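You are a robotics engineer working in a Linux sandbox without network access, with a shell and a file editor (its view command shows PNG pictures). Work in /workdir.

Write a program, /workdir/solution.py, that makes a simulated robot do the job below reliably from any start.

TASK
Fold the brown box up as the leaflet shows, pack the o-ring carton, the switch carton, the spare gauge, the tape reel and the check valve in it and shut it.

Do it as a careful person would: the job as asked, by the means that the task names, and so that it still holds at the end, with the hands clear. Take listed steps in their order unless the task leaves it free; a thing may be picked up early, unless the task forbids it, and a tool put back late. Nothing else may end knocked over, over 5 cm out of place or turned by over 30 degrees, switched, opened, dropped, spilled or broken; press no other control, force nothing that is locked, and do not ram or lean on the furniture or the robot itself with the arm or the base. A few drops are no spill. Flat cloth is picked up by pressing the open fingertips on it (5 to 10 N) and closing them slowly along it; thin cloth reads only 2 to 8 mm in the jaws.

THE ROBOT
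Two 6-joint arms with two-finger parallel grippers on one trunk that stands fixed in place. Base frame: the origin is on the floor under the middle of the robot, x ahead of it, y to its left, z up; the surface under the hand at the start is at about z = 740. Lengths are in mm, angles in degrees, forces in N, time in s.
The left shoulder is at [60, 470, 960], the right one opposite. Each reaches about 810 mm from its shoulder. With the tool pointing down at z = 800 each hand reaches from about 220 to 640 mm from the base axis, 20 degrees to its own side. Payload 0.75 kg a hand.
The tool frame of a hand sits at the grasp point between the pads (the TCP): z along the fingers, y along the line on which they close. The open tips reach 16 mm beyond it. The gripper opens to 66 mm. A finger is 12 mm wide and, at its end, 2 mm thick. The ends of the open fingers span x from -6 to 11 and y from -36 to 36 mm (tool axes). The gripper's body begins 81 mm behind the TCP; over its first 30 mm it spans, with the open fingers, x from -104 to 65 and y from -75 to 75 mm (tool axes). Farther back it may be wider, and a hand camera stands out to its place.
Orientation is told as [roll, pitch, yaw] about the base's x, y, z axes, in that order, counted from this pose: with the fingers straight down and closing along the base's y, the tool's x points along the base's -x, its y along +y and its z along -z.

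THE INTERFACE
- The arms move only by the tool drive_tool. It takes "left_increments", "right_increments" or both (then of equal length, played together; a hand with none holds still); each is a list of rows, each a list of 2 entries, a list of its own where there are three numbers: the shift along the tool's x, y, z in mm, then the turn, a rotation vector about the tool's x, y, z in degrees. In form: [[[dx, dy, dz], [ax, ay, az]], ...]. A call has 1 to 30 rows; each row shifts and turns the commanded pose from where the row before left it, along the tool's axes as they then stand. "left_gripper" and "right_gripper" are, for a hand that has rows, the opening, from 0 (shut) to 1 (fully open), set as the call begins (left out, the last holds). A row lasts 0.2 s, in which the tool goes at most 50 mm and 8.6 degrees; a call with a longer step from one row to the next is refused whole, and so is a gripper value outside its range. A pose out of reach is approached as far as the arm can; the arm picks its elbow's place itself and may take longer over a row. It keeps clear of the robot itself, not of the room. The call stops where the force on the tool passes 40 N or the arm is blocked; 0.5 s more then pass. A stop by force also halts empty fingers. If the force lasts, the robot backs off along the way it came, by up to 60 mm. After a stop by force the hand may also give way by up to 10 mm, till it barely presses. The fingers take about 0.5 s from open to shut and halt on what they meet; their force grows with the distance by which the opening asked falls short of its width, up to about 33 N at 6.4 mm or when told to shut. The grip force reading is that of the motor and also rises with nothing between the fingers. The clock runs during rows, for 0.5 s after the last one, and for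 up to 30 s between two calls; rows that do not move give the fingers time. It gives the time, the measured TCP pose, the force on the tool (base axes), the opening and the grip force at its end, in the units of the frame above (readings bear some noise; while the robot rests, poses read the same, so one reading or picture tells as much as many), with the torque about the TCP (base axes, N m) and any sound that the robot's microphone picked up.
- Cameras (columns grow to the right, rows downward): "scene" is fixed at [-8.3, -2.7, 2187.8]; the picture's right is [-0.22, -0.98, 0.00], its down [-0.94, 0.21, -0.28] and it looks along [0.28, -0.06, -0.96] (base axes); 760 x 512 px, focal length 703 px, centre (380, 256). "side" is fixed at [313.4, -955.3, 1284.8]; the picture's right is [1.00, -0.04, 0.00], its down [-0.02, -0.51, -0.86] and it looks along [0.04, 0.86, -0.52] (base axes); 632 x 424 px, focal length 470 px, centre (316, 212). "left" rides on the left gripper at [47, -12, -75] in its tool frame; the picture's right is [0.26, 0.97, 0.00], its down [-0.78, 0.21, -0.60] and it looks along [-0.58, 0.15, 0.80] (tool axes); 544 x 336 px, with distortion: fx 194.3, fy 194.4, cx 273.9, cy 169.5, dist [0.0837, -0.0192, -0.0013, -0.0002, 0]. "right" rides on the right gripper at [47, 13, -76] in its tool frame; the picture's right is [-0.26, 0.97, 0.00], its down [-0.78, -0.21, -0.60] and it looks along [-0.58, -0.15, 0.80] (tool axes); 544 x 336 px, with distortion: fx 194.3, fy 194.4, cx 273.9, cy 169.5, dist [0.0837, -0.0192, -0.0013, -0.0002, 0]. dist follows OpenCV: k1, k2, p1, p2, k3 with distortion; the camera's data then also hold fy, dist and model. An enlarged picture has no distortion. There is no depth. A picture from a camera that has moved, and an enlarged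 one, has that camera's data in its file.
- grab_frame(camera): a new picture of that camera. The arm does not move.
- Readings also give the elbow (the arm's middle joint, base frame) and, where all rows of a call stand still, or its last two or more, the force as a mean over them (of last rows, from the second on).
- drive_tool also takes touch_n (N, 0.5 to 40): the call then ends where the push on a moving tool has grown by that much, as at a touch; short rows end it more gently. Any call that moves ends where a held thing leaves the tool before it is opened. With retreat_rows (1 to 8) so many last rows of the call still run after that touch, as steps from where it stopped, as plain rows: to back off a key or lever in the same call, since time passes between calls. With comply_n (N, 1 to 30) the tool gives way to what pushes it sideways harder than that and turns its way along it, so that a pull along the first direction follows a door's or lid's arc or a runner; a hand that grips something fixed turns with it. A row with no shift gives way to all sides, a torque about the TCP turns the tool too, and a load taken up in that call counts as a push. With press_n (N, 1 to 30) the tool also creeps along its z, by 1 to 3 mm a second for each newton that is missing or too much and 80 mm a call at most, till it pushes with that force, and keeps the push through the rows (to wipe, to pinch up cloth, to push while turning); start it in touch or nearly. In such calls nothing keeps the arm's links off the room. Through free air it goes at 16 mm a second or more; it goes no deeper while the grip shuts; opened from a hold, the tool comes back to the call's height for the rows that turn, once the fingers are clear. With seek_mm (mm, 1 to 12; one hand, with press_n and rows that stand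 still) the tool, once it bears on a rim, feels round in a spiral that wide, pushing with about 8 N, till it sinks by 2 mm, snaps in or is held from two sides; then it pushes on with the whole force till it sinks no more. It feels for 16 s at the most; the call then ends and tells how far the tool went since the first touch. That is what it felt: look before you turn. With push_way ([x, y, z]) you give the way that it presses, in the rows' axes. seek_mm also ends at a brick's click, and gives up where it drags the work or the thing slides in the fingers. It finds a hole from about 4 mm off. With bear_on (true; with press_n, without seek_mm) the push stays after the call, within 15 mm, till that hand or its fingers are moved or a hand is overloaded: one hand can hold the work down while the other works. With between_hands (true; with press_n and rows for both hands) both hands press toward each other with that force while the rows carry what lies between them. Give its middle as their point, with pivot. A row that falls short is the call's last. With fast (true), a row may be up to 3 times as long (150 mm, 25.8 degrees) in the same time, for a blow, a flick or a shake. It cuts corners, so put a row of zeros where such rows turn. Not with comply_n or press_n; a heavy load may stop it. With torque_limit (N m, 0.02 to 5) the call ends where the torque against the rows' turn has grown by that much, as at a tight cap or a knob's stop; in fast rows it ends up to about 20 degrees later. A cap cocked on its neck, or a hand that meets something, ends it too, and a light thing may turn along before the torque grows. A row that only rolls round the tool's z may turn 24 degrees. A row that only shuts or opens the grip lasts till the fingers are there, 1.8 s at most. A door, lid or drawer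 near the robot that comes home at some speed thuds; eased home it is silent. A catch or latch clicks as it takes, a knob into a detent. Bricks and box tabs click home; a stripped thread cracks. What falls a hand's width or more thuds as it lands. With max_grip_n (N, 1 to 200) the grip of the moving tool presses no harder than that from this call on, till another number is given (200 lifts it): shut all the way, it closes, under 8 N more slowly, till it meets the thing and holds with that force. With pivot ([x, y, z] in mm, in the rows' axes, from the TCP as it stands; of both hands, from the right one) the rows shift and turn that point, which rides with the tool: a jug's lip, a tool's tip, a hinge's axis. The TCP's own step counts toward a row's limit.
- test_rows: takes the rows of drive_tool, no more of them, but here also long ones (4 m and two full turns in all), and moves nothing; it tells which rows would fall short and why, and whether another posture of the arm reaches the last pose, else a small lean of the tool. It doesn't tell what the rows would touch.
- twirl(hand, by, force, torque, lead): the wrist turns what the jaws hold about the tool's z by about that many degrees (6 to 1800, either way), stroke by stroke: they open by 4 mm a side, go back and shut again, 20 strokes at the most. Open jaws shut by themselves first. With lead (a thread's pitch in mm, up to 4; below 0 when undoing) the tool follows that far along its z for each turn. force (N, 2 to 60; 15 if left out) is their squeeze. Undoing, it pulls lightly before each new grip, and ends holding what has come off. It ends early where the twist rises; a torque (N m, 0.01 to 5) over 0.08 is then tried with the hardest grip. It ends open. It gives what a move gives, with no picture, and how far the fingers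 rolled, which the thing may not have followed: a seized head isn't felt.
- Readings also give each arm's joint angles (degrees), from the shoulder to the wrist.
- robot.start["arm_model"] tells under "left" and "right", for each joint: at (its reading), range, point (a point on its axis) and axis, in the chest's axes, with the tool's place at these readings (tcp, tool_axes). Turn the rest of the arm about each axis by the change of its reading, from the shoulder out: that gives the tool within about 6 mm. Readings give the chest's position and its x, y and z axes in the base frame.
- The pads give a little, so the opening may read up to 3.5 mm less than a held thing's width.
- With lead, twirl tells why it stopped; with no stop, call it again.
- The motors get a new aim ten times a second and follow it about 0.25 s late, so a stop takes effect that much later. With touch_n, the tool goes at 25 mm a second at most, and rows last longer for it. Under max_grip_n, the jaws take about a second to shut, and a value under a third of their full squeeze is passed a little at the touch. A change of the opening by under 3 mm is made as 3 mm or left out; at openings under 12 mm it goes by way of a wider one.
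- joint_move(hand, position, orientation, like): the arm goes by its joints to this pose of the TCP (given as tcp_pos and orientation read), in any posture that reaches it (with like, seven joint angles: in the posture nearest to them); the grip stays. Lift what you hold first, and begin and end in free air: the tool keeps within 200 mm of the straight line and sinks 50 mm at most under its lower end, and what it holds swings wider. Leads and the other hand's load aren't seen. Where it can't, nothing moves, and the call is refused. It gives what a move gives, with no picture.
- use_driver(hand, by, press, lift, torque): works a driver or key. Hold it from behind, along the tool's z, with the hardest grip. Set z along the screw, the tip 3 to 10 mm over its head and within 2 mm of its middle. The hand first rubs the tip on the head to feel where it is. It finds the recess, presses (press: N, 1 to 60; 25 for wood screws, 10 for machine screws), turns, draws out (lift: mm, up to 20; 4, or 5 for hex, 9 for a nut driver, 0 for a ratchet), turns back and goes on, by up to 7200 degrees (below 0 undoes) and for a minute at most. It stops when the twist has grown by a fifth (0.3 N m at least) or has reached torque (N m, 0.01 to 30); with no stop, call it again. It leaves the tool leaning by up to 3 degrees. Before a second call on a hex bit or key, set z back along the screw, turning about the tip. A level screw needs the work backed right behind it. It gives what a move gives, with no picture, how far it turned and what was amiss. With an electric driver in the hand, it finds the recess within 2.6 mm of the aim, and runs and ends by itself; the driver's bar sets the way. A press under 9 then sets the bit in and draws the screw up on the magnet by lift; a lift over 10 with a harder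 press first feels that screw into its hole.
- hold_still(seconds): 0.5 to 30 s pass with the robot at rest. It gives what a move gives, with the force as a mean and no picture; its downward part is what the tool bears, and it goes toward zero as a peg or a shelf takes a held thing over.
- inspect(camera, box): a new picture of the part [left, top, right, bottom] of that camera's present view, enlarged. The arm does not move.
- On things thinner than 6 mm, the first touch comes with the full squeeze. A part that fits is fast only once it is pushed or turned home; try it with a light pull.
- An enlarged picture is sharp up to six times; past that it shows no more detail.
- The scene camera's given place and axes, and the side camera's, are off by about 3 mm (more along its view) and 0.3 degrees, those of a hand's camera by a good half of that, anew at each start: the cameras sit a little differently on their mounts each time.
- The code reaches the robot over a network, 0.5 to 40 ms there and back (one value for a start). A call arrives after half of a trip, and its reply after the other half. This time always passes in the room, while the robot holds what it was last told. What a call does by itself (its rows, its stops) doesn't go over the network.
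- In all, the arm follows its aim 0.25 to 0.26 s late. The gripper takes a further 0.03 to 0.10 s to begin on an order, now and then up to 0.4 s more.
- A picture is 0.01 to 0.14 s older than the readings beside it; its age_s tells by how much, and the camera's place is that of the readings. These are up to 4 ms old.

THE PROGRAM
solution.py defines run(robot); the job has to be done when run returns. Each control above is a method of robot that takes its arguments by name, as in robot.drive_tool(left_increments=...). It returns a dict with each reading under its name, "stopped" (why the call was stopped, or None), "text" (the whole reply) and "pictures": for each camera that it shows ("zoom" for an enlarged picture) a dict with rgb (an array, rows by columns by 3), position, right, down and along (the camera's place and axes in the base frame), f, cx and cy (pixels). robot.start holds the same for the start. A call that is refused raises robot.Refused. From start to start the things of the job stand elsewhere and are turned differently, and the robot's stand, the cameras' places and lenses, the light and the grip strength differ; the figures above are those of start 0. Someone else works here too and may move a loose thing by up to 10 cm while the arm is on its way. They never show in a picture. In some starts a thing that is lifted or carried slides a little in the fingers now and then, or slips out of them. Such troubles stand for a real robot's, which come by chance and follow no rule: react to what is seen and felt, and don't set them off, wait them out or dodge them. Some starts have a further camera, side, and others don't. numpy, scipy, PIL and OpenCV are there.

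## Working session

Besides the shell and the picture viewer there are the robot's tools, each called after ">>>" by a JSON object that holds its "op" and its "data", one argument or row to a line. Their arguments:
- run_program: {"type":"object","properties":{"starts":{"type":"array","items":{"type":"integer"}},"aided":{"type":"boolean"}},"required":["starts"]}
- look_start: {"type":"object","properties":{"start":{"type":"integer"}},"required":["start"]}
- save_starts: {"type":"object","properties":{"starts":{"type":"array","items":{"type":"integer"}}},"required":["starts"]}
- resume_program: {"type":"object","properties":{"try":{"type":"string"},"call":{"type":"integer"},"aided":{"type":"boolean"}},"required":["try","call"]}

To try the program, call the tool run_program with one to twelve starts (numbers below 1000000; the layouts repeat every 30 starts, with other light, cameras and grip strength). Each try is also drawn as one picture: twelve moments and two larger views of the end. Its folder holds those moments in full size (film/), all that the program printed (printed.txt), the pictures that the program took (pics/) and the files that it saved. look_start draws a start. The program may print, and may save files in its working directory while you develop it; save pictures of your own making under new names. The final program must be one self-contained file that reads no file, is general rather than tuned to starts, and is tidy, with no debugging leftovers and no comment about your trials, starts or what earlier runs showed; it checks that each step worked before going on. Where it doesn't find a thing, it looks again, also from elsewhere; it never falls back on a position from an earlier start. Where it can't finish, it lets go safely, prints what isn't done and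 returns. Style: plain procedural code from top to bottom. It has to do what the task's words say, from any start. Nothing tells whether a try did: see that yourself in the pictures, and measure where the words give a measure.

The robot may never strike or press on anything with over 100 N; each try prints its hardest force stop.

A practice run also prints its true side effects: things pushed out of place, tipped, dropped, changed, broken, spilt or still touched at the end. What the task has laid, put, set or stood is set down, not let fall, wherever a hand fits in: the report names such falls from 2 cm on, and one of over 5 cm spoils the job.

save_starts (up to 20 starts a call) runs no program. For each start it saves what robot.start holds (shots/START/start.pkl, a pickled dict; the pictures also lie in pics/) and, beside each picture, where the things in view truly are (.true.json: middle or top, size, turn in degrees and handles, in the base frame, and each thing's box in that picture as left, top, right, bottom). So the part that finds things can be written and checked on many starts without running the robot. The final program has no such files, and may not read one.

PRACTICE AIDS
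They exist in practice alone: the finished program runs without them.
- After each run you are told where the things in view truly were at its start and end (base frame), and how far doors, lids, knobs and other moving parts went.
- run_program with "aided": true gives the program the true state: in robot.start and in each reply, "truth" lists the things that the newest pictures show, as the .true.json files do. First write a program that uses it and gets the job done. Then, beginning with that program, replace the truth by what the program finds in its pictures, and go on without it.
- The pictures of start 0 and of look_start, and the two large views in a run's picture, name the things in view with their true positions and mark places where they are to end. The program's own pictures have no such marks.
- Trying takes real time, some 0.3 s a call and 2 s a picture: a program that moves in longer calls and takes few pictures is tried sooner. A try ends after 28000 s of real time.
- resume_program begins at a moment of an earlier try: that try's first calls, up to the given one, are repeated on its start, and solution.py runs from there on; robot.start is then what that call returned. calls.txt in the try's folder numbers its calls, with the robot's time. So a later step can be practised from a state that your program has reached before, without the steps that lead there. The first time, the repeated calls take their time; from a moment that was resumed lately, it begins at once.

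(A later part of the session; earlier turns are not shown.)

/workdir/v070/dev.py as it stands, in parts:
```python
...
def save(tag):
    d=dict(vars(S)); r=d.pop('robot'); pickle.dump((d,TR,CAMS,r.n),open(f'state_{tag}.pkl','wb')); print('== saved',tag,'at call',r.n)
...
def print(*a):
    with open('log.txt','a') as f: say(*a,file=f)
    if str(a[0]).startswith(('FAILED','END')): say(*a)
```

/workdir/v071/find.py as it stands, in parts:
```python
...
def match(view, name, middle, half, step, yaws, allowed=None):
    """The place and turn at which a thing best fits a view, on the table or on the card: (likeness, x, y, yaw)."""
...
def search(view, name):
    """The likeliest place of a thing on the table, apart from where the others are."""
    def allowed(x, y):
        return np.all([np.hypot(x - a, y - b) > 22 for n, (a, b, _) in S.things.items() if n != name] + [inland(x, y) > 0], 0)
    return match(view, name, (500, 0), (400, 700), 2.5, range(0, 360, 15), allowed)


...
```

```bash
cd /workdir; cat box.py | head -120; grep -n -A12 "^THINGS" *.py | grep -v "solution\|final" | head -20; cat tools.py; cat mkfinal.py; cat mkdev.sh; cat dev.py; cat devrun.py
```

```text
# The blank in its own axes (y toward the lid): parent, a point on the crease, way outward, outline.
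def mirrored(outline):
    return [(-x, y) for x, y in outline][::-1]


SIDE = [(101.5, -83.2), (154.4, -83.2), (154.4, 83.2), (101.5, 83.2)]
EAR = [(104.8, 83.3), (152.6, 83.3), (152.6, 122.6), (142.6, 143.1), (104.8, 143.1)]
FRONT_EAR = [(x, -y) for x, y in EAR][::-1]
WING = [(97, 146), (105, 147.4), (114.9, 153.7), (124, 164), (133, 178), (141.7, 195.4), (141.3, 278.5), (97, 295.8)]
PANELS = {
    "base": (None, (0, 0), (0, 1), [(-101.5, -86.5), (101.5, -86.5), (101.5, 86.5), (-101.5, 86.5)]),
    "side+": ("base", (101.5, 0), (1, 0), SIDE),
    "side-": ("base", (-101.5, 0), (-1, 0), mirrored(SIDE)),
    "front ear+": ("side+", (0, -83.25), (0, -1), FRONT_EAR),
    "front ear-": ("side-", (0, -83.25), (0, -1), mirrored(FRONT_EAR)),
    "back ear+": ("side+", (0, 83.25), (0, 1), EAR),
    "back ear-": ("side-", (0, 83.25), (0, 1), mirrored(EAR)),
    "front": ("base", (0, -86.5), (0, -1), [(-103, -139.5), (103, -139.5), (103, -86.5), (-103, -86.5)]),
    "rim": ("front", (0, -139.5), (0, -1), [(-99, -146.3), (99, -146.3), (99, -139.5), (-99, -139.5)]),
    "inner": ("rim", (0, -146.3), (0, -1), [(-96, -197.5), (96, -197.5), (99, -146.3), (-99, -146.3)]),
    "back": ("base", (0, 86.5), (0, 1), [(-101.2, 86.5), (101.2, 86.5), (101.2, 139.6), (-101.2, 139.6)]),
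    "lid": ("back", (0, 139.6), (0, 1), [(-97.3, 139.6), (97.3, 139.6), (97.3, 302.5), (-97.3, 302.5)]),
    "wing+": ("lid", (97, 0), (1, 0), WING),
    "wing-": ("lid", (-97, 0), (-1, 0), mirrored(WING)),
    "flap": ("lid", (0, 302.5), (0, 1), [(-92, 302.5), (92, 302.5), (80, 347), (-80, 347)]),
}
POSE = ["x", "y", "yaw"]


def within(name, points, margin=0.0):
    """Which of these points, in the blank's axes, lie on a panel."""
    a = np.array(PANELS[name][3], float)
    along = np.roll(a, -1, 0) - a
    out = np.column_stack([along[:, 1], -along[:, 0]]) / np.linalg.norm(along, axis=1)[:, None]
    return (points[:, :2] @ out.T - (a * out).sum(1) <= margin).all(1)


def edges_of(name):
    """Points every few mm along a panel's cut edges, and along the creases of the tray's walls.

    Each row holds a point, the direction outward, and whether the edge is a cut one.
    """
    corners, rows = np.array(PANELS[name][3], float), []
    for a, b in zip(corners, np.roll(corners, -1, 0)):
        n, along = max(1, int(np.linalg.norm(b - a) / 4)), unit(b - a)
        rows += [[*(a + (b - a) * (k + 0.5) / n), 0, along[1], -along[0], 0, 0] for k in range(n)]
    rows = np.array(rows)
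    cut = rows[:, 6] = ~np.any([within(other, rows[:, :3] + rows[:, 3:6]) for other in PANELS], 0)
    rows[~cut, :3] += CREASE_OUT * rows[~cut, 3:6]
    if name == "inner":
        rows[(rows[:, 1] < -197) & (abs(abs(rows[:, 0]) - 55.5) < 16), 1] -= 3.0
    return rows[cut | (name in TRAY)]


CREASE_OUT = 1.0
TRAY = ("side+", "side-", "front", "rim")
EDGES = {name: edges_of(name) for name in PANELS}


def flat_box(x, y, yaw):
    return {**dict.fromkeys(list(PANELS)[1:], 0.0), "x": x, "y": y, "yaw": yaw}


def placed(box):
    """Rotation and shift that take each panel from the blank's axes to where it is."""
    poses = {"base": (rot_z(np.radians(box["yaw"])), np.array([box["x"], box["y"], TABLE + 1.5]))}
    for name, (parent, point, (dx, dy), _) in list(PANELS.items())[1:]:
        R, t = poses[parent]
        bent, point = R @ turn((dy, -dx, 0), box[name]), np.array([*point, 0.0])
        poses[name] = (bent, t + R @ point - bent @ point)
    return poses


def hand_hulls(p, R, opening):
    """Corner points of the convex parts of a hand."""
    def block(*rings):
        return p + np.array([(x, y, z) for xs, ys, z in rings for x in xs for y in ys], float) @ R.T
    w = opening / 2
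    fingers = [block(((-6, 6), (s * w, s * (w + 2)), 0), ((-21, 25), (s * (w + 3), s * (w + 24)), -55),
                     ((-25, 30), (s * (w + 4), s * (w + 24)), -88)) for s in (1, -1)]
    return fingers + [block(((-15, 35), (-75, 75), -88), ((-15, 35), (-75, 75), -117)),
                      block(((-104, 40), (-27, 27), -117), ((-104, 40), (-27, 27), -160)),
                      block(((45, 65), (-25, 25), -83), ((20, 65), (-25, 25), -117)),
                      block(((-35, 35), (-35, 35), -117), ((-35, 35), (-35, 35), -216))]


def other(hand):
    return HANDS[hand == "left"]


def arm_hulls(hand, pose=None, width=None):
    """Corner points of the convex parts of a hand and its arm, where they are or would be."""
    p, R = pose or where(hand)
    _, _, elbow, wrist = forward(hand, inverse(hand, p, R)[0])
    cube = 32 * np.array([(x, y, z) for x in (-1, 1) for y in (-1, 1) for z in (-1, 1)])
    links = [np.vstack([a + cube, b + cube]) for a, b in ((wrist, elbow), (elbow, SHOULDER[hand]))]
    return hand_hulls(p, R, opening(hand) if width is None else width) + links


def box_point(x, y, z=0.0):
    """A place given in the box's axes, z from the table."""
    return rot_z(np.radians(S.box["yaw"])) @ [x, y, z] + [S.box["x"], S.box["y"], TABLE]


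def camera_of(picture):
    return np.column_stack([picture[k] for k in ("right", "down", "along")]), np.array(picture["position"], float)


def project(picture, camera, points):
    """Pixel places of points."""
    local = (points - camera[1]) @ camera[0]
    x, y = local[:, :2].T / np.maximum(local[:, 2], 1.0)
    k1, k2, p1, p2 = picture.get("dist", np.zeros(5))[:4]
    r2 = np.minimum(x * x + y * y, 3.2)
    radial = 1 + k1 * r2 + k2 * r2 * r2
    x, y = x * radial + 2 * p1 * x * y + p2 * (r2 + 2 * x * x), y * radial + p1 * (r2 + 2 * y * y) + 2 * p2 * x * y
    return np.column_stack([picture["cx"] + picture["f"] * x, picture["cy"] + picture.get("fy", picture["f"]) * y])

--
--
find.py:5:THINGS = {
find.py-6-    "tape reel": ((52, 52, 17), [((46, 81, 124), 0, 0, 26), (WHITE, 0, 0, 19), ((45, 50, 37), 0, 0, 6.5)]),
find.py-7-    "o-ring carton": ((60, 40, 20), [((140, 45, 29), -30, -20, 30, 20), (WHITE, -27, 1, 27, 17),
find.py-8-                                     (PRINT, -24, 5, 24, 13), ((167, 110, 85), -22, -12, 22, -5)]),
find.py-9-    "spare gauge": ((42, 42, 22), [((130, 115, 50), 18, -5, 35, 5), ((35, 40, 32), 0, 0, 21), ((182, 187, 158), 0, 0, 19)]),
find.py-10-    "switch carton": ((65, 30, 20), [((37, 110, 45), -32.5, -15, 32.5, 15), (WHITE, -29.5, 0, 29.5, 12.5),
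find.py-11-                                     (PRINT, -26, 3, 26, 9), ((103, 148, 92), -9, -9, 9, -4)]),
find.py-12-    "check valve": ((68, 24, 20), [((50, 80, 105), -34, -7, 34, 7), ((112, 122, 94), -31, -7.5, 31, 7.5),
find.py-13-                                   ((127, 136, 104), -20, -12, 20, 12), (WHITE, -15, -7, 15, 7), (PRINT, -13, -3, 13, 3)]),
find.py-14-}
find.py-15-
find.py-16-
find.py-17-def hues(rgb):
--
for f in ('core','box','plan','see','find','ops','pack','lid','main','dev'): exec(open(f'/workdir/{f}.py').read())
import json,time
MOUNT={'left':(turn([-31.15,-23.97,72.4],1),np.array([44.8,-12.55,-91.6])),'right':(turn([-25.64,-33.35,100.78],1),np.array([44.6,12.25,-91.8]))}
def hand_from(h,pic):
    c=camera_of(pic); U,_,V=np.linalg.svd(c[0]@MOUNT[h][0].T); R=U@V; return c[1]-R@MOUNT[h][1],R
S.setbacks=0; S.chance=np.random.default_rng(1)
print=say
import re,sys
HEAD='''"""Fold a die-cut card box with two arms, pack five things in it and shut it.

Lengths are in mm, angles in degrees and forces in N, all in the base frame unless said otherwise.
A pose is a place of the fingertips with the tool's axes; S holds what is known of the robot and the table.
"""
'''
TITLES={'box':'The box, and how to fit it to pictures','plan':'Choosing poses that are within reach and clear of things','see':'Looking at the box',
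 'find':'Finding the things','ops':'Folding','pack':'Moving the things','lid':'The lid','main':'The job'}
out=HEAD
for f in 'core box plan see find ops pack lid main'.split():
    s=open(f+'.py').read().strip('\n')+'\n'
    s=re.sub(r'def (heard|seen|seen_things)\(.*\):\n    pass\n*','',s)
    s=re.sub(r' +if (angle|k) in \([^)]*\):\n +snap\(.*\n','',s)
    s=re.sub(r'(?m)^ +(note|show|snap|seen|seen_things|heard)\(.*\n','',s)
    s=s.replace(' or forced(name, height)','')
    if f=='core': s=s.replace('def unit(v):','# ---- Moving the arms ----\n\ndef unit(v):')
    else: s='\n\n# ---- %s ----\n\n'%TITLES[f]+s
    out+=s.rstrip('\n')+'\n'
import ast,io,tokenize
LIMIT=120
def wrap_once(text,skip):
    lines=text.split('\n'); stack=[]; cands={}
    toks=list(tokenize.generate_tokens(io.StringIO(text).readline)); fdepth=0
    for t,nxt in zip(toks,toks[1:]):
        name=tokenize.tok_name[t.type]
        fdepth+=(name=='FSTRING_START')-(name=='FSTRING_END')
        if t.type==tokenize.OP and t.string in '([{': stack.append(t.end[1])
        elif t.type==tokenize.OP and t.string in ')]}': stack.pop()
        if stack and not fdepth and nxt.start[0]==t.end[0] and nxt.start[1]>t.end[1]:
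            kind={'for':0,'if':.2,'else':.3,'and':.4,'or':.4,'+':.6,'-':.6}.get(nxt.string) if t.string!=',' else .1
            if kind is not None: cands.setdefault(t.end[0]-1,[]).append((len(stack)+kind,t.end[1],nxt.start[1],stack[-1]))
    for i,l in enumerate(lines):
        if len(l)>LIMIT and l not in skip:
            ok=[(rank+(2 if ind+len(l)-b>LIMIT else 0),-a,a,b,ind) for rank,a,b,ind in cands.get(i,[]) if a<=LIMIT and ind<b-8]
            if not ok: skip.add(l); continue
            *_,a,b,ind=min(ok); lines[i:i+1]=[l[:a],' '*ind+l[b:]]
            return '\n'.join(lines)
before,skip=ast.dump(ast.parse(out)),set()
while (new:=wrap_once(out,skip)): out=new
assert ast.dump(ast.parse(out))==before
for l in skip: print('LONG',l)

open(sys.argv[1],'w').write(out)
cd /workdir; cat core.py box.py plan.py see.py find.py ops.py pack.py lid.py main.py dev.py devrun.py > solution.py
import pickle,json,time
np.set_printoptions(precision=1,suppress=True,linewidth=170)
TR={}
CAP=[2550]
SKIP=[]
FORCE=[]
def forced(name,height):
    if name in FORCE and height>50: FORCE.remove(name); return True
class OutOfTime(Exception): pass
def heard(r):
    if r.get('time_s',0)>CAP[0]: CAP[0]+=100; raise OutOfTime()
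    for t in r.get('truth',[]): TR[t['name']]=t
    for l in r['text'].split('\n'):
        if not l.startswith(('time_s','left_','right_','chest','left joints allow','right joints allow','taken','stops so far')) and 'times;' not in l: print('  !!',l[:200])
SHORT={'right side':'side+','left side':'side-','right front ear':'front ear+','left front ear':'front ear-','right back ear':'back ear+','left back ear':'back ear-','front wall':'front','wall top':'rim','inner wall':'inner','back wall':'back','lid':'lid','lid flap':'flap','right lid wing':'wing+','left lid wing':'wing-'}
AB=lambda n:''.join(w[0] for w in n[:-1].split()).upper()+n[-1] if n[-1] in '+-' else n
def true_angles(): return {SHORT[n[10:]]:t['now'] for n,t in TR.items() if 'now' in t}
LAST={}
def angles():
    ta=true_angles(); b=TR.get('brown box'); r=' '.join('%s=%.0f'%(AB(n),a) for n,a in ta.items() if abs(a-LAST.get(n,0))>.9); LAST.update({n:a for n,a in ta.items() if abs(a-LAST.get(n,0))>.9})
    if b:
        v=np.r_[b['centre'],b['yaw']]
        if abs(wrap(v-LAST.get('b',0))).max()>.9: LAST['b']=v; r+=' box %s'%v
    return r
def show(h,tag=''):
    p,R=where(h); b=TR.get('brown box',{}); g=S.arm[h].goal
    print(tag,h[0],'d',p-g[0],'rot',np.degrees(rotvec(R@g[1].T)),'F',np.array(S.reply.get(h+'_mean force',S.reply[h+'_contact_force'])),'w',S.reply[h+'_gripper_width'],S.reply[h+'_grasp_force'],'|',angles())
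def proj(pic,P):
    D=np.asarray(P,float)-np.asarray(pic['position']); z=D@pic['along']
    return pic['cx']+pic['f']*(D@pic['right'])/z,pic['cy']+pic['f']*(D@pic['down'])/z
CAMS={}
def zoom(cam,P,half):
    if cam not in CAMS: CAMS[cam]=S.robot.start['pictures'].get(cam) or S.robot.grab_frame(camera=cam)['pictures'][cam]
    pic=CAMS[cam]; P=np.array(P,float); u,v=proj(pic,P); w=pic['f']*half/np.linalg.norm(P-pic['position']); H,W=pic['rgb'].shape[:2]
    r=S.robot.inspect(camera=cam,box=[int(max(0,u-w)),int(max(0,v-w*.67)),int(min(W,u+w)),int(min(H,v+w*.67))]); heard(r)
    return r['pictures']['zoom']
NS=[0]
SNAPS=False
SNAP_STAGES=[]
def snap(tag,half=170,hand=None,force=False):
    if not (SNAPS or force) or 'side' not in S.robot.start['pictures'] and 'side' not in CAMS: return show(hand,tag) if hand else None
    NS[0]+=1
    try: im=np.ascontiguousarray(zoom('side',(S.arm[hand].goal[0]+box_point(0,0,30))/2 if hand else box_point(0,0,30),half)['rgb'][...,::-1])
    except Exception as e: return print('no snap',e)
    im=cv2.resize(im,(600,400),interpolation=cv2.INTER_AREA)
    cv2.putText(im,tag,(4,18),0,.6,(0,0,255),2); cv2.imwrite('snap%02d.png'%NS[0],im)
    if hand: show(hand,tag)
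    else: print(tag,angles())
def overlay(view,camera,box,reach=3,scale=None):
    scale=scale or (2 if view.picture['rgb'].shape[1]<600 else 1)
    im=view.picture['rgb'].copy(); im[np.isnan(view.card),2]+=40
    im=cv2.resize(im,None,fx=scale,fy=scale,interpolation=cv2.INTER_CUBIC); poses=placed(box)
    for name,(R,t) in poses.items():
        P=np.c_[np.array(PANELS[name][3],float),np.zeros(len(PANELS[name][3]))]; P[:,2]=1.5*np.sign((camera[1]-t)@R[:,2])
        P=np.concatenate([np.linspace(a,b,14) for a,b in zip(P,np.roll(P,-1,0))])@R.T+t
        ok=((P-camera[1])@camera[0][:,2]>20)&(first_hit(poses,camera[1],P,name)>.97)
        px=(project(view.picture,camera,P)+.5)*scale-.5
        for a,b,o,o2 in zip(px,px[1:],ok,ok[1:]):
            if o and o2 and abs(a).max()<5000 and abs(b).max()<5000: cv2.line(im,tuple((a*16).astype(int)),tuple((b*16).astype(int)),(0,255,0),1,cv2.LINE_AA,4)
    for name,local,px,n in find_edges(view,camera,poses,reach):
        for p in px: cv2.circle(im,tuple(((p+.5)*scale-.5).round().astype(int)),1,(255,0,0),-1)
    return im
def sheet(ims,cols,name='v/a.png',width=None):
    if width: ims=[cv2.resize(i,(width,int(i.shape[0]*width/i.shape[1])),interpolation=cv2.INTER_AREA) for i in ims]
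    h=max(i.shape[0] for i in ims); w=max(i.shape[1] for i in ims); out=np.zeros((h*-(-len(ims)//cols),w*cols,3),np.uint8)
    for k,i in enumerate(ims): out[k//cols*h:k//cols*h+i.shape[0],k%cols*w:k%cols*w+i.shape[1]]=i
    cv2.imwrite(name,out[...,::-1])
NV=[0]
def seen(views,cameras,slack=None,agree=None,box=None):
    if box: keep=S.box; S.box=box; seen(views,cameras); S.box=keep; return
    NV[0]+=1; pickle.dump((S.box,true_angles(),[(v.hand,c) for v,c in zip(views,cameras)],S.robot.n),open('look%02d.pkl'%NV[0],'wb')); sheet([overlay(v,c,S.box) for v,c in zip(views,cameras)],min(3,len(views)),'look%02d.jpg'%NV[0],660)
    b=TR.get('brown box'); ta=true_angles()
    if b: print('look%02d'%NV[0],''.join((v.hand or 's')[0] for v in views),sum(agree.values()) if agree else '',np.concatenate([np.zeros(0)]+[k for v,k in zip(views,slack.reshape(-1,6)) if v.hand]) if slack is not None else '','err',np.array([S.box['x']-b['centre'][0],S.box['y']-b['centre'][1],wrap(S.box['yaw']-b['yaw'])]),' '.join('%s=%.0f(%.0f)'%(AB(n),S.box[n],ta.get(n,0)) for n in list(PANELS)[1:] if abs(S.box[n]-ta.get(n,0))>3.5))
TIMES={}
def times(): print('TIME',{k:(v[0],round(v[1]),v[2]) for k,v in TIMES.items()},'cpu %.0f'%time.process_time())
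class Counted:
    def __init__(s,robot,n=0): s.r,s.n,s.start,s.Refused=robot,n,robot.start,robot.Refused
    def __getattr__(s,k):
        def f(**a):
            t=time.time(); r=getattr(s.r,k)(**a); s.n+=1
            e=TIMES.setdefault(k+a.get('camera','')[:1],[0,0,0]); e[0]+=1; e[1]+=time.time()-t; e[2]+=len(a.get('left_increments') or a.get('right_increments') or []); return r
        return f
def save(tag):
    d=dict(vars(S)); r=d.pop('robot'); pickle.dump((d,TR,CAMS,r.n),open(f'state_{tag}.pkl','wb')); print('== saved',tag,'at call',r.n)
def load(robot,run,tag):
    d,t,c,n=pickle.load(open(f'/workdir/runs/{run}/state_{tag}.pkl','rb')); vars(S).update(d); TR.update(t); CAMS.update(c); S.robot=Counted(robot,n); S.clicks=0; S.setbacks=0; S.chance=np.random.default_rng(1); angles()

def true_place(n):
    t=TR[n]; c=np.array(t['centre'][:2],float); yaw=t['yaw']
    if n=='spare gauge': c=c+7.5*rot_z(np.radians(yaw))[:2,1]; yaw-=90
    return (*c,yaw)
def true_things(): S.things={n:true_place(n) for n in THINGS if n in TR}
def seen_things():
    if TR: print('things',' '.join('%s %s%s'%(n[:2],np.array(S.things[n]).round().astype(int),(np.array(S.things[n][:2])-true_place(n)[:2]).round().astype(int) if n in TR else '') if n in S.things else n[:2]+' MISSING' for n in THINGS))
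def note(*a): print(*a)
def why(hand,poses):
    solved=[inverse(hand,p,R) for p,R,_ in poses]; q=np.array([s[0] for s in solved])
    c=np.vstack([p+(lambda c:c[c[:,2]<-1])(hand_solid(w)[1])@R.T for p,R,w in poses])
    return 'span %.0f lift %.0f pitch %.0f..%.0f r4 %.0f..%.0f r6 %.0f..%.0f jump %.0f plat %.0f tab %.0f'%(max(s[1] for s in solved),q[:,1].max(),q[:,4].min(),q[:,4].max(),q[:,3].min(),q[:,3].max(),q[:,5].min(),q[:,5].max(),abs(np.diff(q,axis=0)).max(),np.maximum(c[:,0]-175,c[:,2]-855).min(),c[:,2].min()-TABLE)

def play(robot,first=0,last=99,run=None,tag=None):
    import traceback
    if run: load(robot,run,tag or 's%d'%(first-1))
    else: heard(robot.start); begin(Counted(robot))
    t0=time.time()
    for k,(what,step) in list(enumerate(STEPS))[first:last+1]:
        global SNAPS; SNAPS=k in SNAP_STAGES
        try: step()
        except Exception as e:
            print(traceback.format_exc(limit=-3)); print('FAILED',what,e); save('f%d'%k); snap('fail',220,force=True); return
        print('#### done',what,'t=%.0f real %.0f'%(S.reply['time_s'],time.time()-t0),' '.join('%s=%.0f'%(AB(n),a) for n,a in true_angles().items() if abs(a)>1)); save('s%d'%k)
    times(); print('END',' '.join('%s=%.0f'%(AB(n),a) for n,a in true_angles().items() if abs(a)>1))

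def probe(hand,name,tag):
    keep=(dict(S.box),S.offset[hand].copy(),S.arm[hand].goal); pr=globals()['print']; globals()['print']=lambda *a:None
    S.box[name]=S.box[name] or .01
    def tips():
        p,R=where(hand); point,out,up,along=crease(name); y=R[:,1]*np.sign(R[:,1]@out)*opening(hand)/2
        return np.array([[(p+k*y-point)@out,(p+k*y)[2]-TABLE] for k in (-1,1)]).ravel()
    a=tips(); fit_box([hand_view(hand)],{'x':6,'y':6,'yaw':2,name:3},(14,10,6,4,3)); b=tips(); globals()['print']=pr
    print('   probe',tag,'look%02d'%NV[0],'read',a,'seen',b,'angle %.1f'%S.box[name]); show(hand,'   '+tag); S.box,S.offset[hand],S.arm[hand].goal=keep
say=print
def print(*a):
    with open('log.txt','a') as f: say(*a,file=f)
    if str(a[0]).startswith(('FAILED','END')): say(*a)


def run(robot):
    for t in robot.start.get('truth',[]):
        for n,x,y in (('check valve',662,-264),('check valve',713,-228),('switch carton',631,-283),('spare gauge',612,-232)):
            if t['name']==n and np.hypot(t['centre'][0]-x,t['centre'][1]-y)<12: FORCE.append(n)
    print('force',FORCE)
    play(robot)
```

```bash
cd /workdir; sed -n 140,190p ops.py; sed -n 297,388p ops.py; sed -n 128,232p see.py; sed -n 56,110p plan.py; sed -n 86,165p find.py
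```

```text
def started(name):
    """Whether a panel stands far enough off the table for a fingertip to get under it."""
    return S.box[name] > 10


def hold_pose(hand, x, y, veer, tilt, roll):
    """Shut fingers standing on the card at a place given in the box's axes."""
    p = box_point(x, y, 3 + 3 * np.sin(np.radians(tilt)))
    return p, outward(hand, p, veer, tilt, roll), 0


def stands(hand, places):
    """Ways for a hand to stand on these places, each with how much it is disliked."""
    return [((tilt / 60) ** 2 + (veer / 80) ** 2, hand, x, y, veer, tilt, roll) for x, y in places
            if box_point(x, y)[0] > S.table.front + 12 for veer in (-40, -20, 0, 20, 40) for tilt in (15, 25, 35, 45) for roll in (-90, 0, 90)]


def plan_hold(hand, places, card, partner, near=None):
    """How a hand can hold the box down, clear of the card and of the other hand, and if need be near a point."""
    def poses(*option):
        return [raised(hold_pose(*option)), hold_pose(*option)]
    options = [(dislike + (0 if near is None else np.linalg.norm(box_point(*way[1:3]) - near) / 60), *way)
               for dislike, *way in stands(hand, places)]
    margins = (25, 60) if near is None else (8, 40)
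    return ranked(options, poses, [around(), (card, 2, 12), (hand_points(partner), *margins)])[0]


def plan_pair(options, poses_of, obstacles, places, card):
    """The best way for one hand to work while the other holds the box down."""
    ways, pairs = ranked(options, poses_of, obstacles), []
    for hand in HANDS:
        for cost, way in [w for w in ways if w[1][0] == hand][:3]:
            more, hold = plan_hold(other(hand), places, card, poses_of(*way))
            pairs.append((cost + more, way, hold))
    return min(pairs, key=lambda pair: pair[0])


def hold_down(hold, force):
    hand, (p, R, _) = hold[0], hold_pose(*hold)
    move(hand, (p + 8 * UP, R), pace=12, wait=0)
    move(hand, p, (p, R, -force * UP), pace=4)


def let_go(hand):
    p = S.arm[hand].goal[0]
    move(hand, (p, None, REST), p + 8 * UP, p + 60 * UP, pace=12, wait=0)


def between(goal, k):
    """The box, part of the way from how it is to a goal."""
    return {**S.box, **{name: S.box[name] + k * (value - S.box[name]) for name, value in goal.items()}}


def ear_pose(name, hand, veer, tilt, flip, angle, width):
    """Fingers astride an ear that stands at an angle, leaning along it away from their shoulder."""
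    side = PANELS[name][0]
    sx, sy = np.sign(GRIDS[name].mean(0)[:2])
    R, t = placed({**S.box, name: angle, side: 90})[name]
    p = R @ [sx * 132, sy * (83.25 + 46), 0] + t
    across = placed({**S.box, name: max(angle, -15), side: 90})[name][0][:, 2]
    z = outward(hand, p, veer, tilt)[:, 2]
    return p, frame(z - (z @ across) * across, flip * across), width


def plan_ear(name, far):
    def poses(*way):
        first = ear_pose(name, *way, S.box[name], 36)
        return [raised(first), first] + [ear_pose(name, *way, angle, 11) for angle in np.linspace(max(S.box[name], -15), far, 9)]
    options = [((tilt / 30) ** 2, hand, veer, tilt, flip) for hand in HANDS
               for veer, tilt in [(0, 0)] + [(v, t) for v in (-40, 0, 40) for t in (12, 24)] for flip in (1, -1)]
    card = np.vstack([card_points({**S.box, name: angle}) for angle in (S.box[name], 60, 120)])
    return plan_pair(options, poses, [around(), others_than(PANELS[name][0])], [(x, y) for x in (-55, 0, 55) for y in (-55, 0, 55)], card)


def fold_ear(name, far):
    """With the box held down, take an ear between the fingers and turn it well past square so that it stays."""
    cost, way, hold = plan_ear(name, far)
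    hand, side = way[0], PANELS[name][0]
    note("ear", name, round(cost, 2), way, hold)
    afford(cost)

    def at(angle, effort):
        return (*ear_pose(name, *way, angle, 0)[:2], effort * placed({**S.box, name: angle})[name][0][:, 2])
    lie = crease(side)[1] * 45 * np.cos(np.radians(S.box[side]))
    p, R, _ = at(S.box[name], 0)
    go({hand: (p + lie + 50 * UP, R, 36), hold[0]: raised(hold_pose(*hold), 70)})
    look_close(hand)
    hold_down(hold, 12)
    p, R, _ = at(S.box[name], 0)
    first = max(S.box[name], -15)
    move(hand, (p + lie + 25 * UP, R), p + lie, at(first, 0), pace=8, wait=1)
    move(hand, grip=5.5, wait=7)
    show(hand, "forked")
    move(hand, *[at(angle, np.clip(angle / 150, 0.2, 0.5)) for angle in np.linspace(first, far, 26)], pace=8)
    snap("far", 150, hand)
    move(hand, *[at(angle, 0) for angle in np.linspace(far, 88, 12)], pace=8, wait=0)
    p = S.arm[hand].goal[0]
    move(hand, grip=16, wait=2)
    move(hand, p + 6 * UP, p + 60 * UP, pace=12, wait=0)
    let_go(hold[0])
    S.box.update({name: sprung(far), side: 90.0})


def squeeze_pose(name, tilt, flip, angle, gap):
    """One finger behind an ear that stands at an angle, the other so far outside the side wall."""
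    sx, sy = np.sign(GRIDS[name].mean(0)[:2])
    inside, along = 47 * np.sin(np.radians(angle)) + 1.5, 47 * np.cos(np.radians(angle))
    width, across = min(66, inside + 1.5 + gap), unit(box_point(1, 0) - box_point(0, 0))
    p = box_point(sx * (101.5 - inside + width / 2), sy * (83.25 + along + 10 + max(0.0, -sy * tilt) / 4), 32)
    return p, turn(across, -tilt) @ frame(-UP, flip * across), width


def plan_squeeze(name):
    def poses(hand, *way):
        path = [squeeze_pose(name, *way, angle, gap) for angle, gap in ((50, 20), (120, 20), (175, 0))]
        return [raised(path[0])] + path
    options = [((tilt / 25) ** 2, hand, tilt, flip) for hand in HANDS for tilt in range(-24, 25, 8) for flip in (1, -1)]
    card = np.vstack([card_points({**S.box, name: angle}) for angle in (90, 130)])
    return plan_pair(options, poses, [around(), others_than(PANELS[name][0])], [(x, y) for x in (-55, 0, 55) for y in (-55, 0, 55)], card)


def squeeze_ear(name):
    """With the box held down, squeeze an ear flat against its side wall, so that it comes to rest square."""
    cost, (hand, *way), hold = plan_squeeze(name)
    note("squeeze", name, round(cost, 2), hand, way, hold)
    afford(cost)
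    first = S.box[name] - 25
    go({hand: raised(squeeze_pose(name, *way, first, 30), 50), hold[0]: raised(hold_pose(*hold), 70)})
    look_close(hand)
    hold_down(hold, 12)
    move(hand, *[squeeze_pose(name, *way, angle, 30)[:2] for angle in np.linspace(first, 120, 8)], pace=8, wait=0)
    for angle, gap in ((128, 16), (136, 11), (145, 7), (154, 4), (164, 2), (178, 0), (165, 0), (152, 0), (138, 0), (120, 0), (85, 2)):
        p, R, width = squeeze_pose(name, *way, angle, gap)
        move(hand, (p, R), pace=5, grip=width, wait=7 if width < 12 else 1, max_grip_n=10)
        if angle in (145, 178, 120):
            snap(str(angle), 150, hand)
    move(hand, squeeze_pose(name, *way, 75, 12)[0], grip=squeeze_pose(name, *way, 75, 12)[2], pace=5)
    let_go(hand)
    let_go(hold[0])
    S.box[name] = 93.0


# How the front wall rolls: the angles of its three creases, the hand's tilt, and how far from the edge it pushes.
    return (y1 - y0) * max(0.0, ripple - 0.03) / 0.1


FLUTED = {"side": (154.4, -80, 80), "front ear": (152.6, -122, -88), "back ear": (152.6, 88, 122), "wing": (141.5, 198, 276)}


def scan(views, name, low, high):
    """Set a fold to the angle at which its outline, edges and corrugation fit best."""
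    def score(view, poses):
        edges = sum(len(found[1]) for found in find_edges(view, view.camera, poses, 2, family(name)))
        return edges + outlined(view, poses) + 3 * flutes(view, poses, name)
    angles = np.arange(low, high + 1, 2.0)
    scores = [sum(score(view, placed({**S.box, name: angle})) for view in views) - 0.1 * abs(angle - S.box[name]) for angle in angles]
    S.box[name] = angles[np.argmax(np.convolve(np.pad(scores, 1, "edge"), [1, 2, 1], "valid"))]


def overhead(names, least):
    """An enlarged view from above of these panels."""
    poses = placed(S.box)
    points = np.vstack([GRIDS[name] @ poses[name][0].T + poses[name][1] for name in names])
    middle = (points.min(0) + points.max(0)) / 2
    return scene_view(middle, max(least, np.linalg.norm(points - middle, axis=1).max() + 10))


def locate():
    """Fit the box's place to a view from above: how well it fits, the box and the view."""
    view = overhead(PANELS, 200)
    agree = fit_box([view], {"x": 10, "y": 10, "yaw": 4}, (24, 16, 10, 6, 3))
    cover = covered(view, placed(S.box)).mean()
    note("   cover %.2f" % cover)
    return cover + min(sum(agree.values()), 150) / 500, dict(S.box), view


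def look_over(*changed):
    """With the hands out of the way, see from above where the box lies and how these folds stand."""
    park()
    best = locate()
    if best[0] < 1.1:
        search_box(scene_view())
        best = max(best, locate(), key=lambda found: found[0])
    quality, S.box, view = best
    if quality < 0.6:
        raise Trouble("the box is not to be seen")
    if changed:
        views = [view, overhead(changed, 150)]
        for name in changed:
            scan(views, name, -70 if "ear" in name else 0.01, 126 if "ear" in name else 100)
        fit_box(views, {"x": 2, "y": 2, "yaw": 1, **dict.fromkeys(changed, 0.5)}, (4, 3, 2))


def look_close(hand, low=None):
    """Bring a hand and the box to agree, by the hand's own camera; a panel that lies low may be off."""
    view, folds = hand_view(hand), {name: S.box[name] for name in list(PANELS)[1:]}
    if not in_place(view):
        raise Trouble("the box is not where it was seen")
    spreads = {name: 8 if name == low else 1 for name, angle in folds.items() if angle or name == low}
    fit_box([view], {"x": 1.5, "y": 1.5, "yaw": 0.4, **spreads}, (10, 6, 4, 3))
    S.box.update(folds)


def seen(views, cameras, slack=None, agree=None, box=None):
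    pass


def finger_slip(hand, views):
    """How far a hand's camera sits off its stated place, from the outline of the open fingertips."""
    points, along = [], []
    for s in (1, -1):
        corners = np.array([(10.1, s * 45.2, -22), (6.5, s * 33, 0), (-4, s * 33, 0), (-11.8, s * 35.1, -22)])
        for a, b in zip(corners, corners[1:]):
            points += list(np.linspace(a, b, 12)[2:-2])
            along += [s * unit(a - b)] * 8
    points, picture, (axes, eye) = np.array(points), views[0].picture, S.mount[hand]
    bright = np.max([view.picture["rgb"].max(2) for view in views], 0).astype(np.float32)
    dark = np.clip(1.25 - 1.5 * bright / np.median(bright[:100]), 0, 1)
    slip = np.zeros(3)
    for reach in (14, 8, 4, 3):
        pixels, normal = normals(picture, (axes, eye + slip), points, np.array(along))
        pixels, good = edge_near(dark, pixels, normal, reach)

        def misfit(shift):
            across = ((project(picture, (axes, eye + shift), points) - pixels) * normal).sum(1)
            return np.r_[across[good], shift / 8]
        slip = least_squares(misfit, slip, loss="soft_l1", f_scale=0.5).x
    return slip


def park(hands=HANDS):
    """Take hands up and out to their own sides."""
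    poses = {hand: (np.array([330.0, -SENSE[hand] * 560, 1020.0]), lean(SENSE[hand] * 10, 5)) for hand in hands}
    away = [hand for hand in hands if np.linalg.norm(S.arm[hand].goal[0] - poses[hand][0]) > 40]
    for hand in away:
        rise(hand)
    if away:
        drive({hand: swing(hand, poses[hand]) for hand in away})
    for hand in away:
        take_over(hand)


def rise(hand, height=830.0):
    p = S.arm[hand].goal[0]
    if p[2] < height - 1:
        move(hand, (p, None, np.zeros(3)), p + (height - p[2]) * UP, wait=0)


def shortfall(value, least, wanted):
    """0 for a margin as wide as wanted, 1 for the least that will do, and steeply more below that."""
    k = max(0.0, (wanted - value) / (wanted - least))
    return k * k if k <= 1 else 10 * k


def strain(hand, poses):
    """How near an arm comes to its limits, to its stand or to the table in a series of poses."""
    solved = [inverse(hand, p, R) for p, R, _ in poses]
    q, span = np.array([s[0] for s in solved]), max(s[1] for s in solved)
    corners = np.vstack([p + (lambda c: c[c[:, 2] < -1])(hand_solid(width)[1]) @ R.T for p, R, width in poses])
    return (shortfall(-span, -594, -555) + shortfall(-q[:, 1].max(), -68, -60)
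            + shortfall(q[:, 4].min(), 12, 25) + shortfall(-q[:, 4].max(), -121, -108)
            + shortfall(-abs(q[:, [3, 5]]).max(), -168, -150) + shortfall(-abs(np.diff(q, axis=0)).max(), -70, -25)
            + shortfall(np.maximum(corners[:, 0] - 175, corners[:, 2] - 855).min(), 0, 15)
            + shortfall(corners[:, 2].min() - TABLE, 5, 15))


def ranked(options, poses_of, obstacles, within=1):
    """Options (dislike, hand, ...) with their costs, best first; obstacles are (points, least, wanted)."""
    trials = [(option, poses_of(*option[1:])) for option in options]
    trials = sorted([(option[0] + strain(option[1], poses) + 0.5 * S.setbacks * S.chance.random(), option, poses)
                     for option, poses in trials], key=lambda trial: trial[0])
    results, best = [], np.inf
    for cost, option, poses in trials:
        if cost > best + within:
            break
        cost += sum(shortfall(min(room(pose, points) for pose in poses), least, wanted) for points, least, wanted in obstacles)
        results.append((cost, option[1:]))
        best = min(best, cost)
    return sorted(results, key=lambda r: r[0])


def afford(cost):
    """Refuse a plan that would take an arm past its limits or into something."""
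    if cost > 30:
        raise Trouble("there is no safe way to reach it")


def around(skip=None):
    """The leaflet and the loose things, as an obstacle."""
    return np.vstack([S.leaflet] + [body(name, *place) for name, place in S.things.items() if name != skip]), 2, 15
            best = max(best, (value, xs[row + n], ys[column + n], yaw))
    return best


def floor_at(place):
    """How thick the card is under a place, or under many."""
    points = np.column_stack([np.ravel(place[0]), np.ravel(place[1]), np.zeros(np.size(place[0]))])
    on = [within(name, (points + TABLE * UP - t) @ R) for name, (R, t) in placed(S.box).items() if R[2, 2] > 0.99 and t[2] < TABLE + 30]
    return 3.0 * np.any(on, 0).reshape(np.shape(place[0]))


def patches(mask, share):
    """The convex hull of those patches of a mask that have at least this share of the largest one's area."""
    _, labels, stats, _ = cv2.connectedComponentsWithStats(mask)
    kept = np.isin(labels, 1 + np.flatnonzero(stats[1:, 4] >= share * stats[1:, 4].max())).astype(np.uint8)
    return cv2.fillConvexPoly(np.zeros_like(kept), cv2.convexHull(cv2.findNonZero(kept)), 1)


def survey(view):
    """Note the table's top, and the leaflet that leans back on it."""
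    rgb, xs, ys = from_above(view, view.picture["rgb"], TABLE, 5.0, (560, 0), (440, 800))
    rgb, square = cv2.medianBlur(rgb, 3), np.ones((5, 5))
    cloth = cv2.morphologyEx(is_cloth(rgb).astype(np.uint8), cv2.MORPH_OPEN, square)
    top, (column, row, width, depth) = np.zeros_like(cloth), cv2.boundingRect(patches(cloth, 0.005))
    top[row:row + depth, column:column + width] = 1
    paper = cv2.dilate(top, np.ones((81, 1))) & (rgb.min(2) > 1.15 * np.median(rgb[cloth > 0][:, 2]))
    sheet = patches(cv2.morphologyEx(paper, cv2.MORPH_CLOSE, square), 1.0)
    rows, columns = (index[::7] for index in np.nonzero(sheet))
    height = 0.75 * (xs[rows] - xs[sheet.argmax(0)[columns]])
    points, eye = np.column_stack([xs[rows], ys[columns], np.full(len(rows), TABLE)]), view.camera[1]
    S.leaflet = (points + (eye - points) * (height / (eye[2] - TABLE))[:, None])[height < 200]
    S.table = SimpleNamespace(xs=xs, ys=ys, front=xs[row], edge=5.0 * cv2.distanceTransform(top & ~sheet, cv2.DIST_L2, 5))


def inland(x, y):
    """How far places are from the table's edges and the leaflet."""
    t = S.table
    return t.edge[np.clip(np.searchsorted(t.xs, x), 0, len(t.xs) - 1), np.clip(np.searchsorted(t.ys, y), 0, len(t.ys) - 1)]


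def refine(view, name, found, half):
    """A closer fit of a thing near where it was found."""
    rough = match(view, name, found[1:3], (half, half), 1.5, range(0, 360, 10))
    return match(view, name, rough[1:3], (3, 3), 0.75, rough[3] + np.arange(-8, 9, 2))


def search(view, name):
    """The likeliest place of a thing on the table, apart from where the others are."""
    def allowed(x, y):
        return np.all([np.hypot(x - a, y - b) > 22 for n, (a, b, _) in S.things.items() if n != name] + [inland(x, y) > 0], 0)
    return match(view, name, (500, 0), (400, 700), 2.5, range(0, 360, 15), allowed)


def find_things():
    """See from above where the things are now; for one that does not show, look with the hands' cameras too."""
    park()
    view, known, S.things = scene_view(), S.things, {}
    for name, place in known.items():
        found = match(view, name, place[:2], (6, 6), 1.5, place[2] + np.arange(-10, 11, 5))
        if found[0] > 0.62:
            S.things[name] = place
    for name in [name for name in THINGS if name not in S.things]:
        found = search(view, name)
        found = refine(scene_view(np.array([*found[1:3], TABLE + 20]), 110), name, found, 20)
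        if found[0] > 0.6:
            S.things[name] = found[1:]
    for hand, x, y in [(hand, x, -SENSE[hand] * y) for hand in HANDS for x, y in ((330, 470), (480, 400), (400, 120))]:
        if len(S.things) < len(THINGS):
            drive({hand: swing(hand, (np.array([x, y, 930.0]), lean(SENSE[hand] * 20, 20, 180)))}, {hand: 66}, wait=4)
            view = hand_view(hand)
            for name in [name for name in THINGS if name not in S.things]:
                found = refine(view, name, search(view, name), 10)
                if found[0] > 0.68:
                    S.things[name] = found[1:]
            park()
    seen_things()


def seen_things():
    pass
```

```bash
cd /workdir; python3 - <<'E'
import glob,re,os
from PIL import Image, ImageDraw
tiles=[]
for k in [34,49,20,21,22,24,25,26,27,28,29,23]:
    d=f'runs/071_start{k}'
    pr=open(d+'/printed.txt').read()
    t=float(re.search(r'(\d+) s: shut_lid',pr).group(1))
    calls=[l.split() for l in open(d+'/calls.txt') if re.match(r'\d',l)]
    looks=[c for c in calls if c[3] in('inspect','grab_frame')]
    pics=sorted([f for f in os.listdir(d+'/pics') if f.endswith('png') and not f.startswith('000')],key=lambda f:int(f.split('_')[0]))
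    assert len(pics)==len(looks),(len(pics),len(looks))
    f=[p for p,c in zip(pics,looks) if float(c[1])<=t+0.6 and 'zoom' in p][-1]
    print(k,t,f)
    im=Image.open(d+'/pics/'+f).convert('RGB').resize((570,384),Image.LANCZOS); ImageDraw.Draw(im).text((5,5),f'{k} {f}',fill='red'); tiles.append(im)
W=Image.new('RGB',(570*3,384*4))
for i,t in enumerate(tiles): W.paste(t,((i%3)*570,(i//3)*384))
W.save('v/a.png')
E
```

```text
34 1773.0 873_zoom.png
49 2081.0 982_zoom.png
20 1836.0 898_zoom.png
21 1886.0 919_zoom.png
22 1670.0 827_zoom.png
24 1833.0 895_zoom.png
25 1768.0 886_zoom.png
26 1957.0 951_zoom.png
27 1888.0 908_zoom.png
28 1889.0 930_zoom.png
29 1700.0 826_zoom.png
23 2389.0 1092_zoom.png
```

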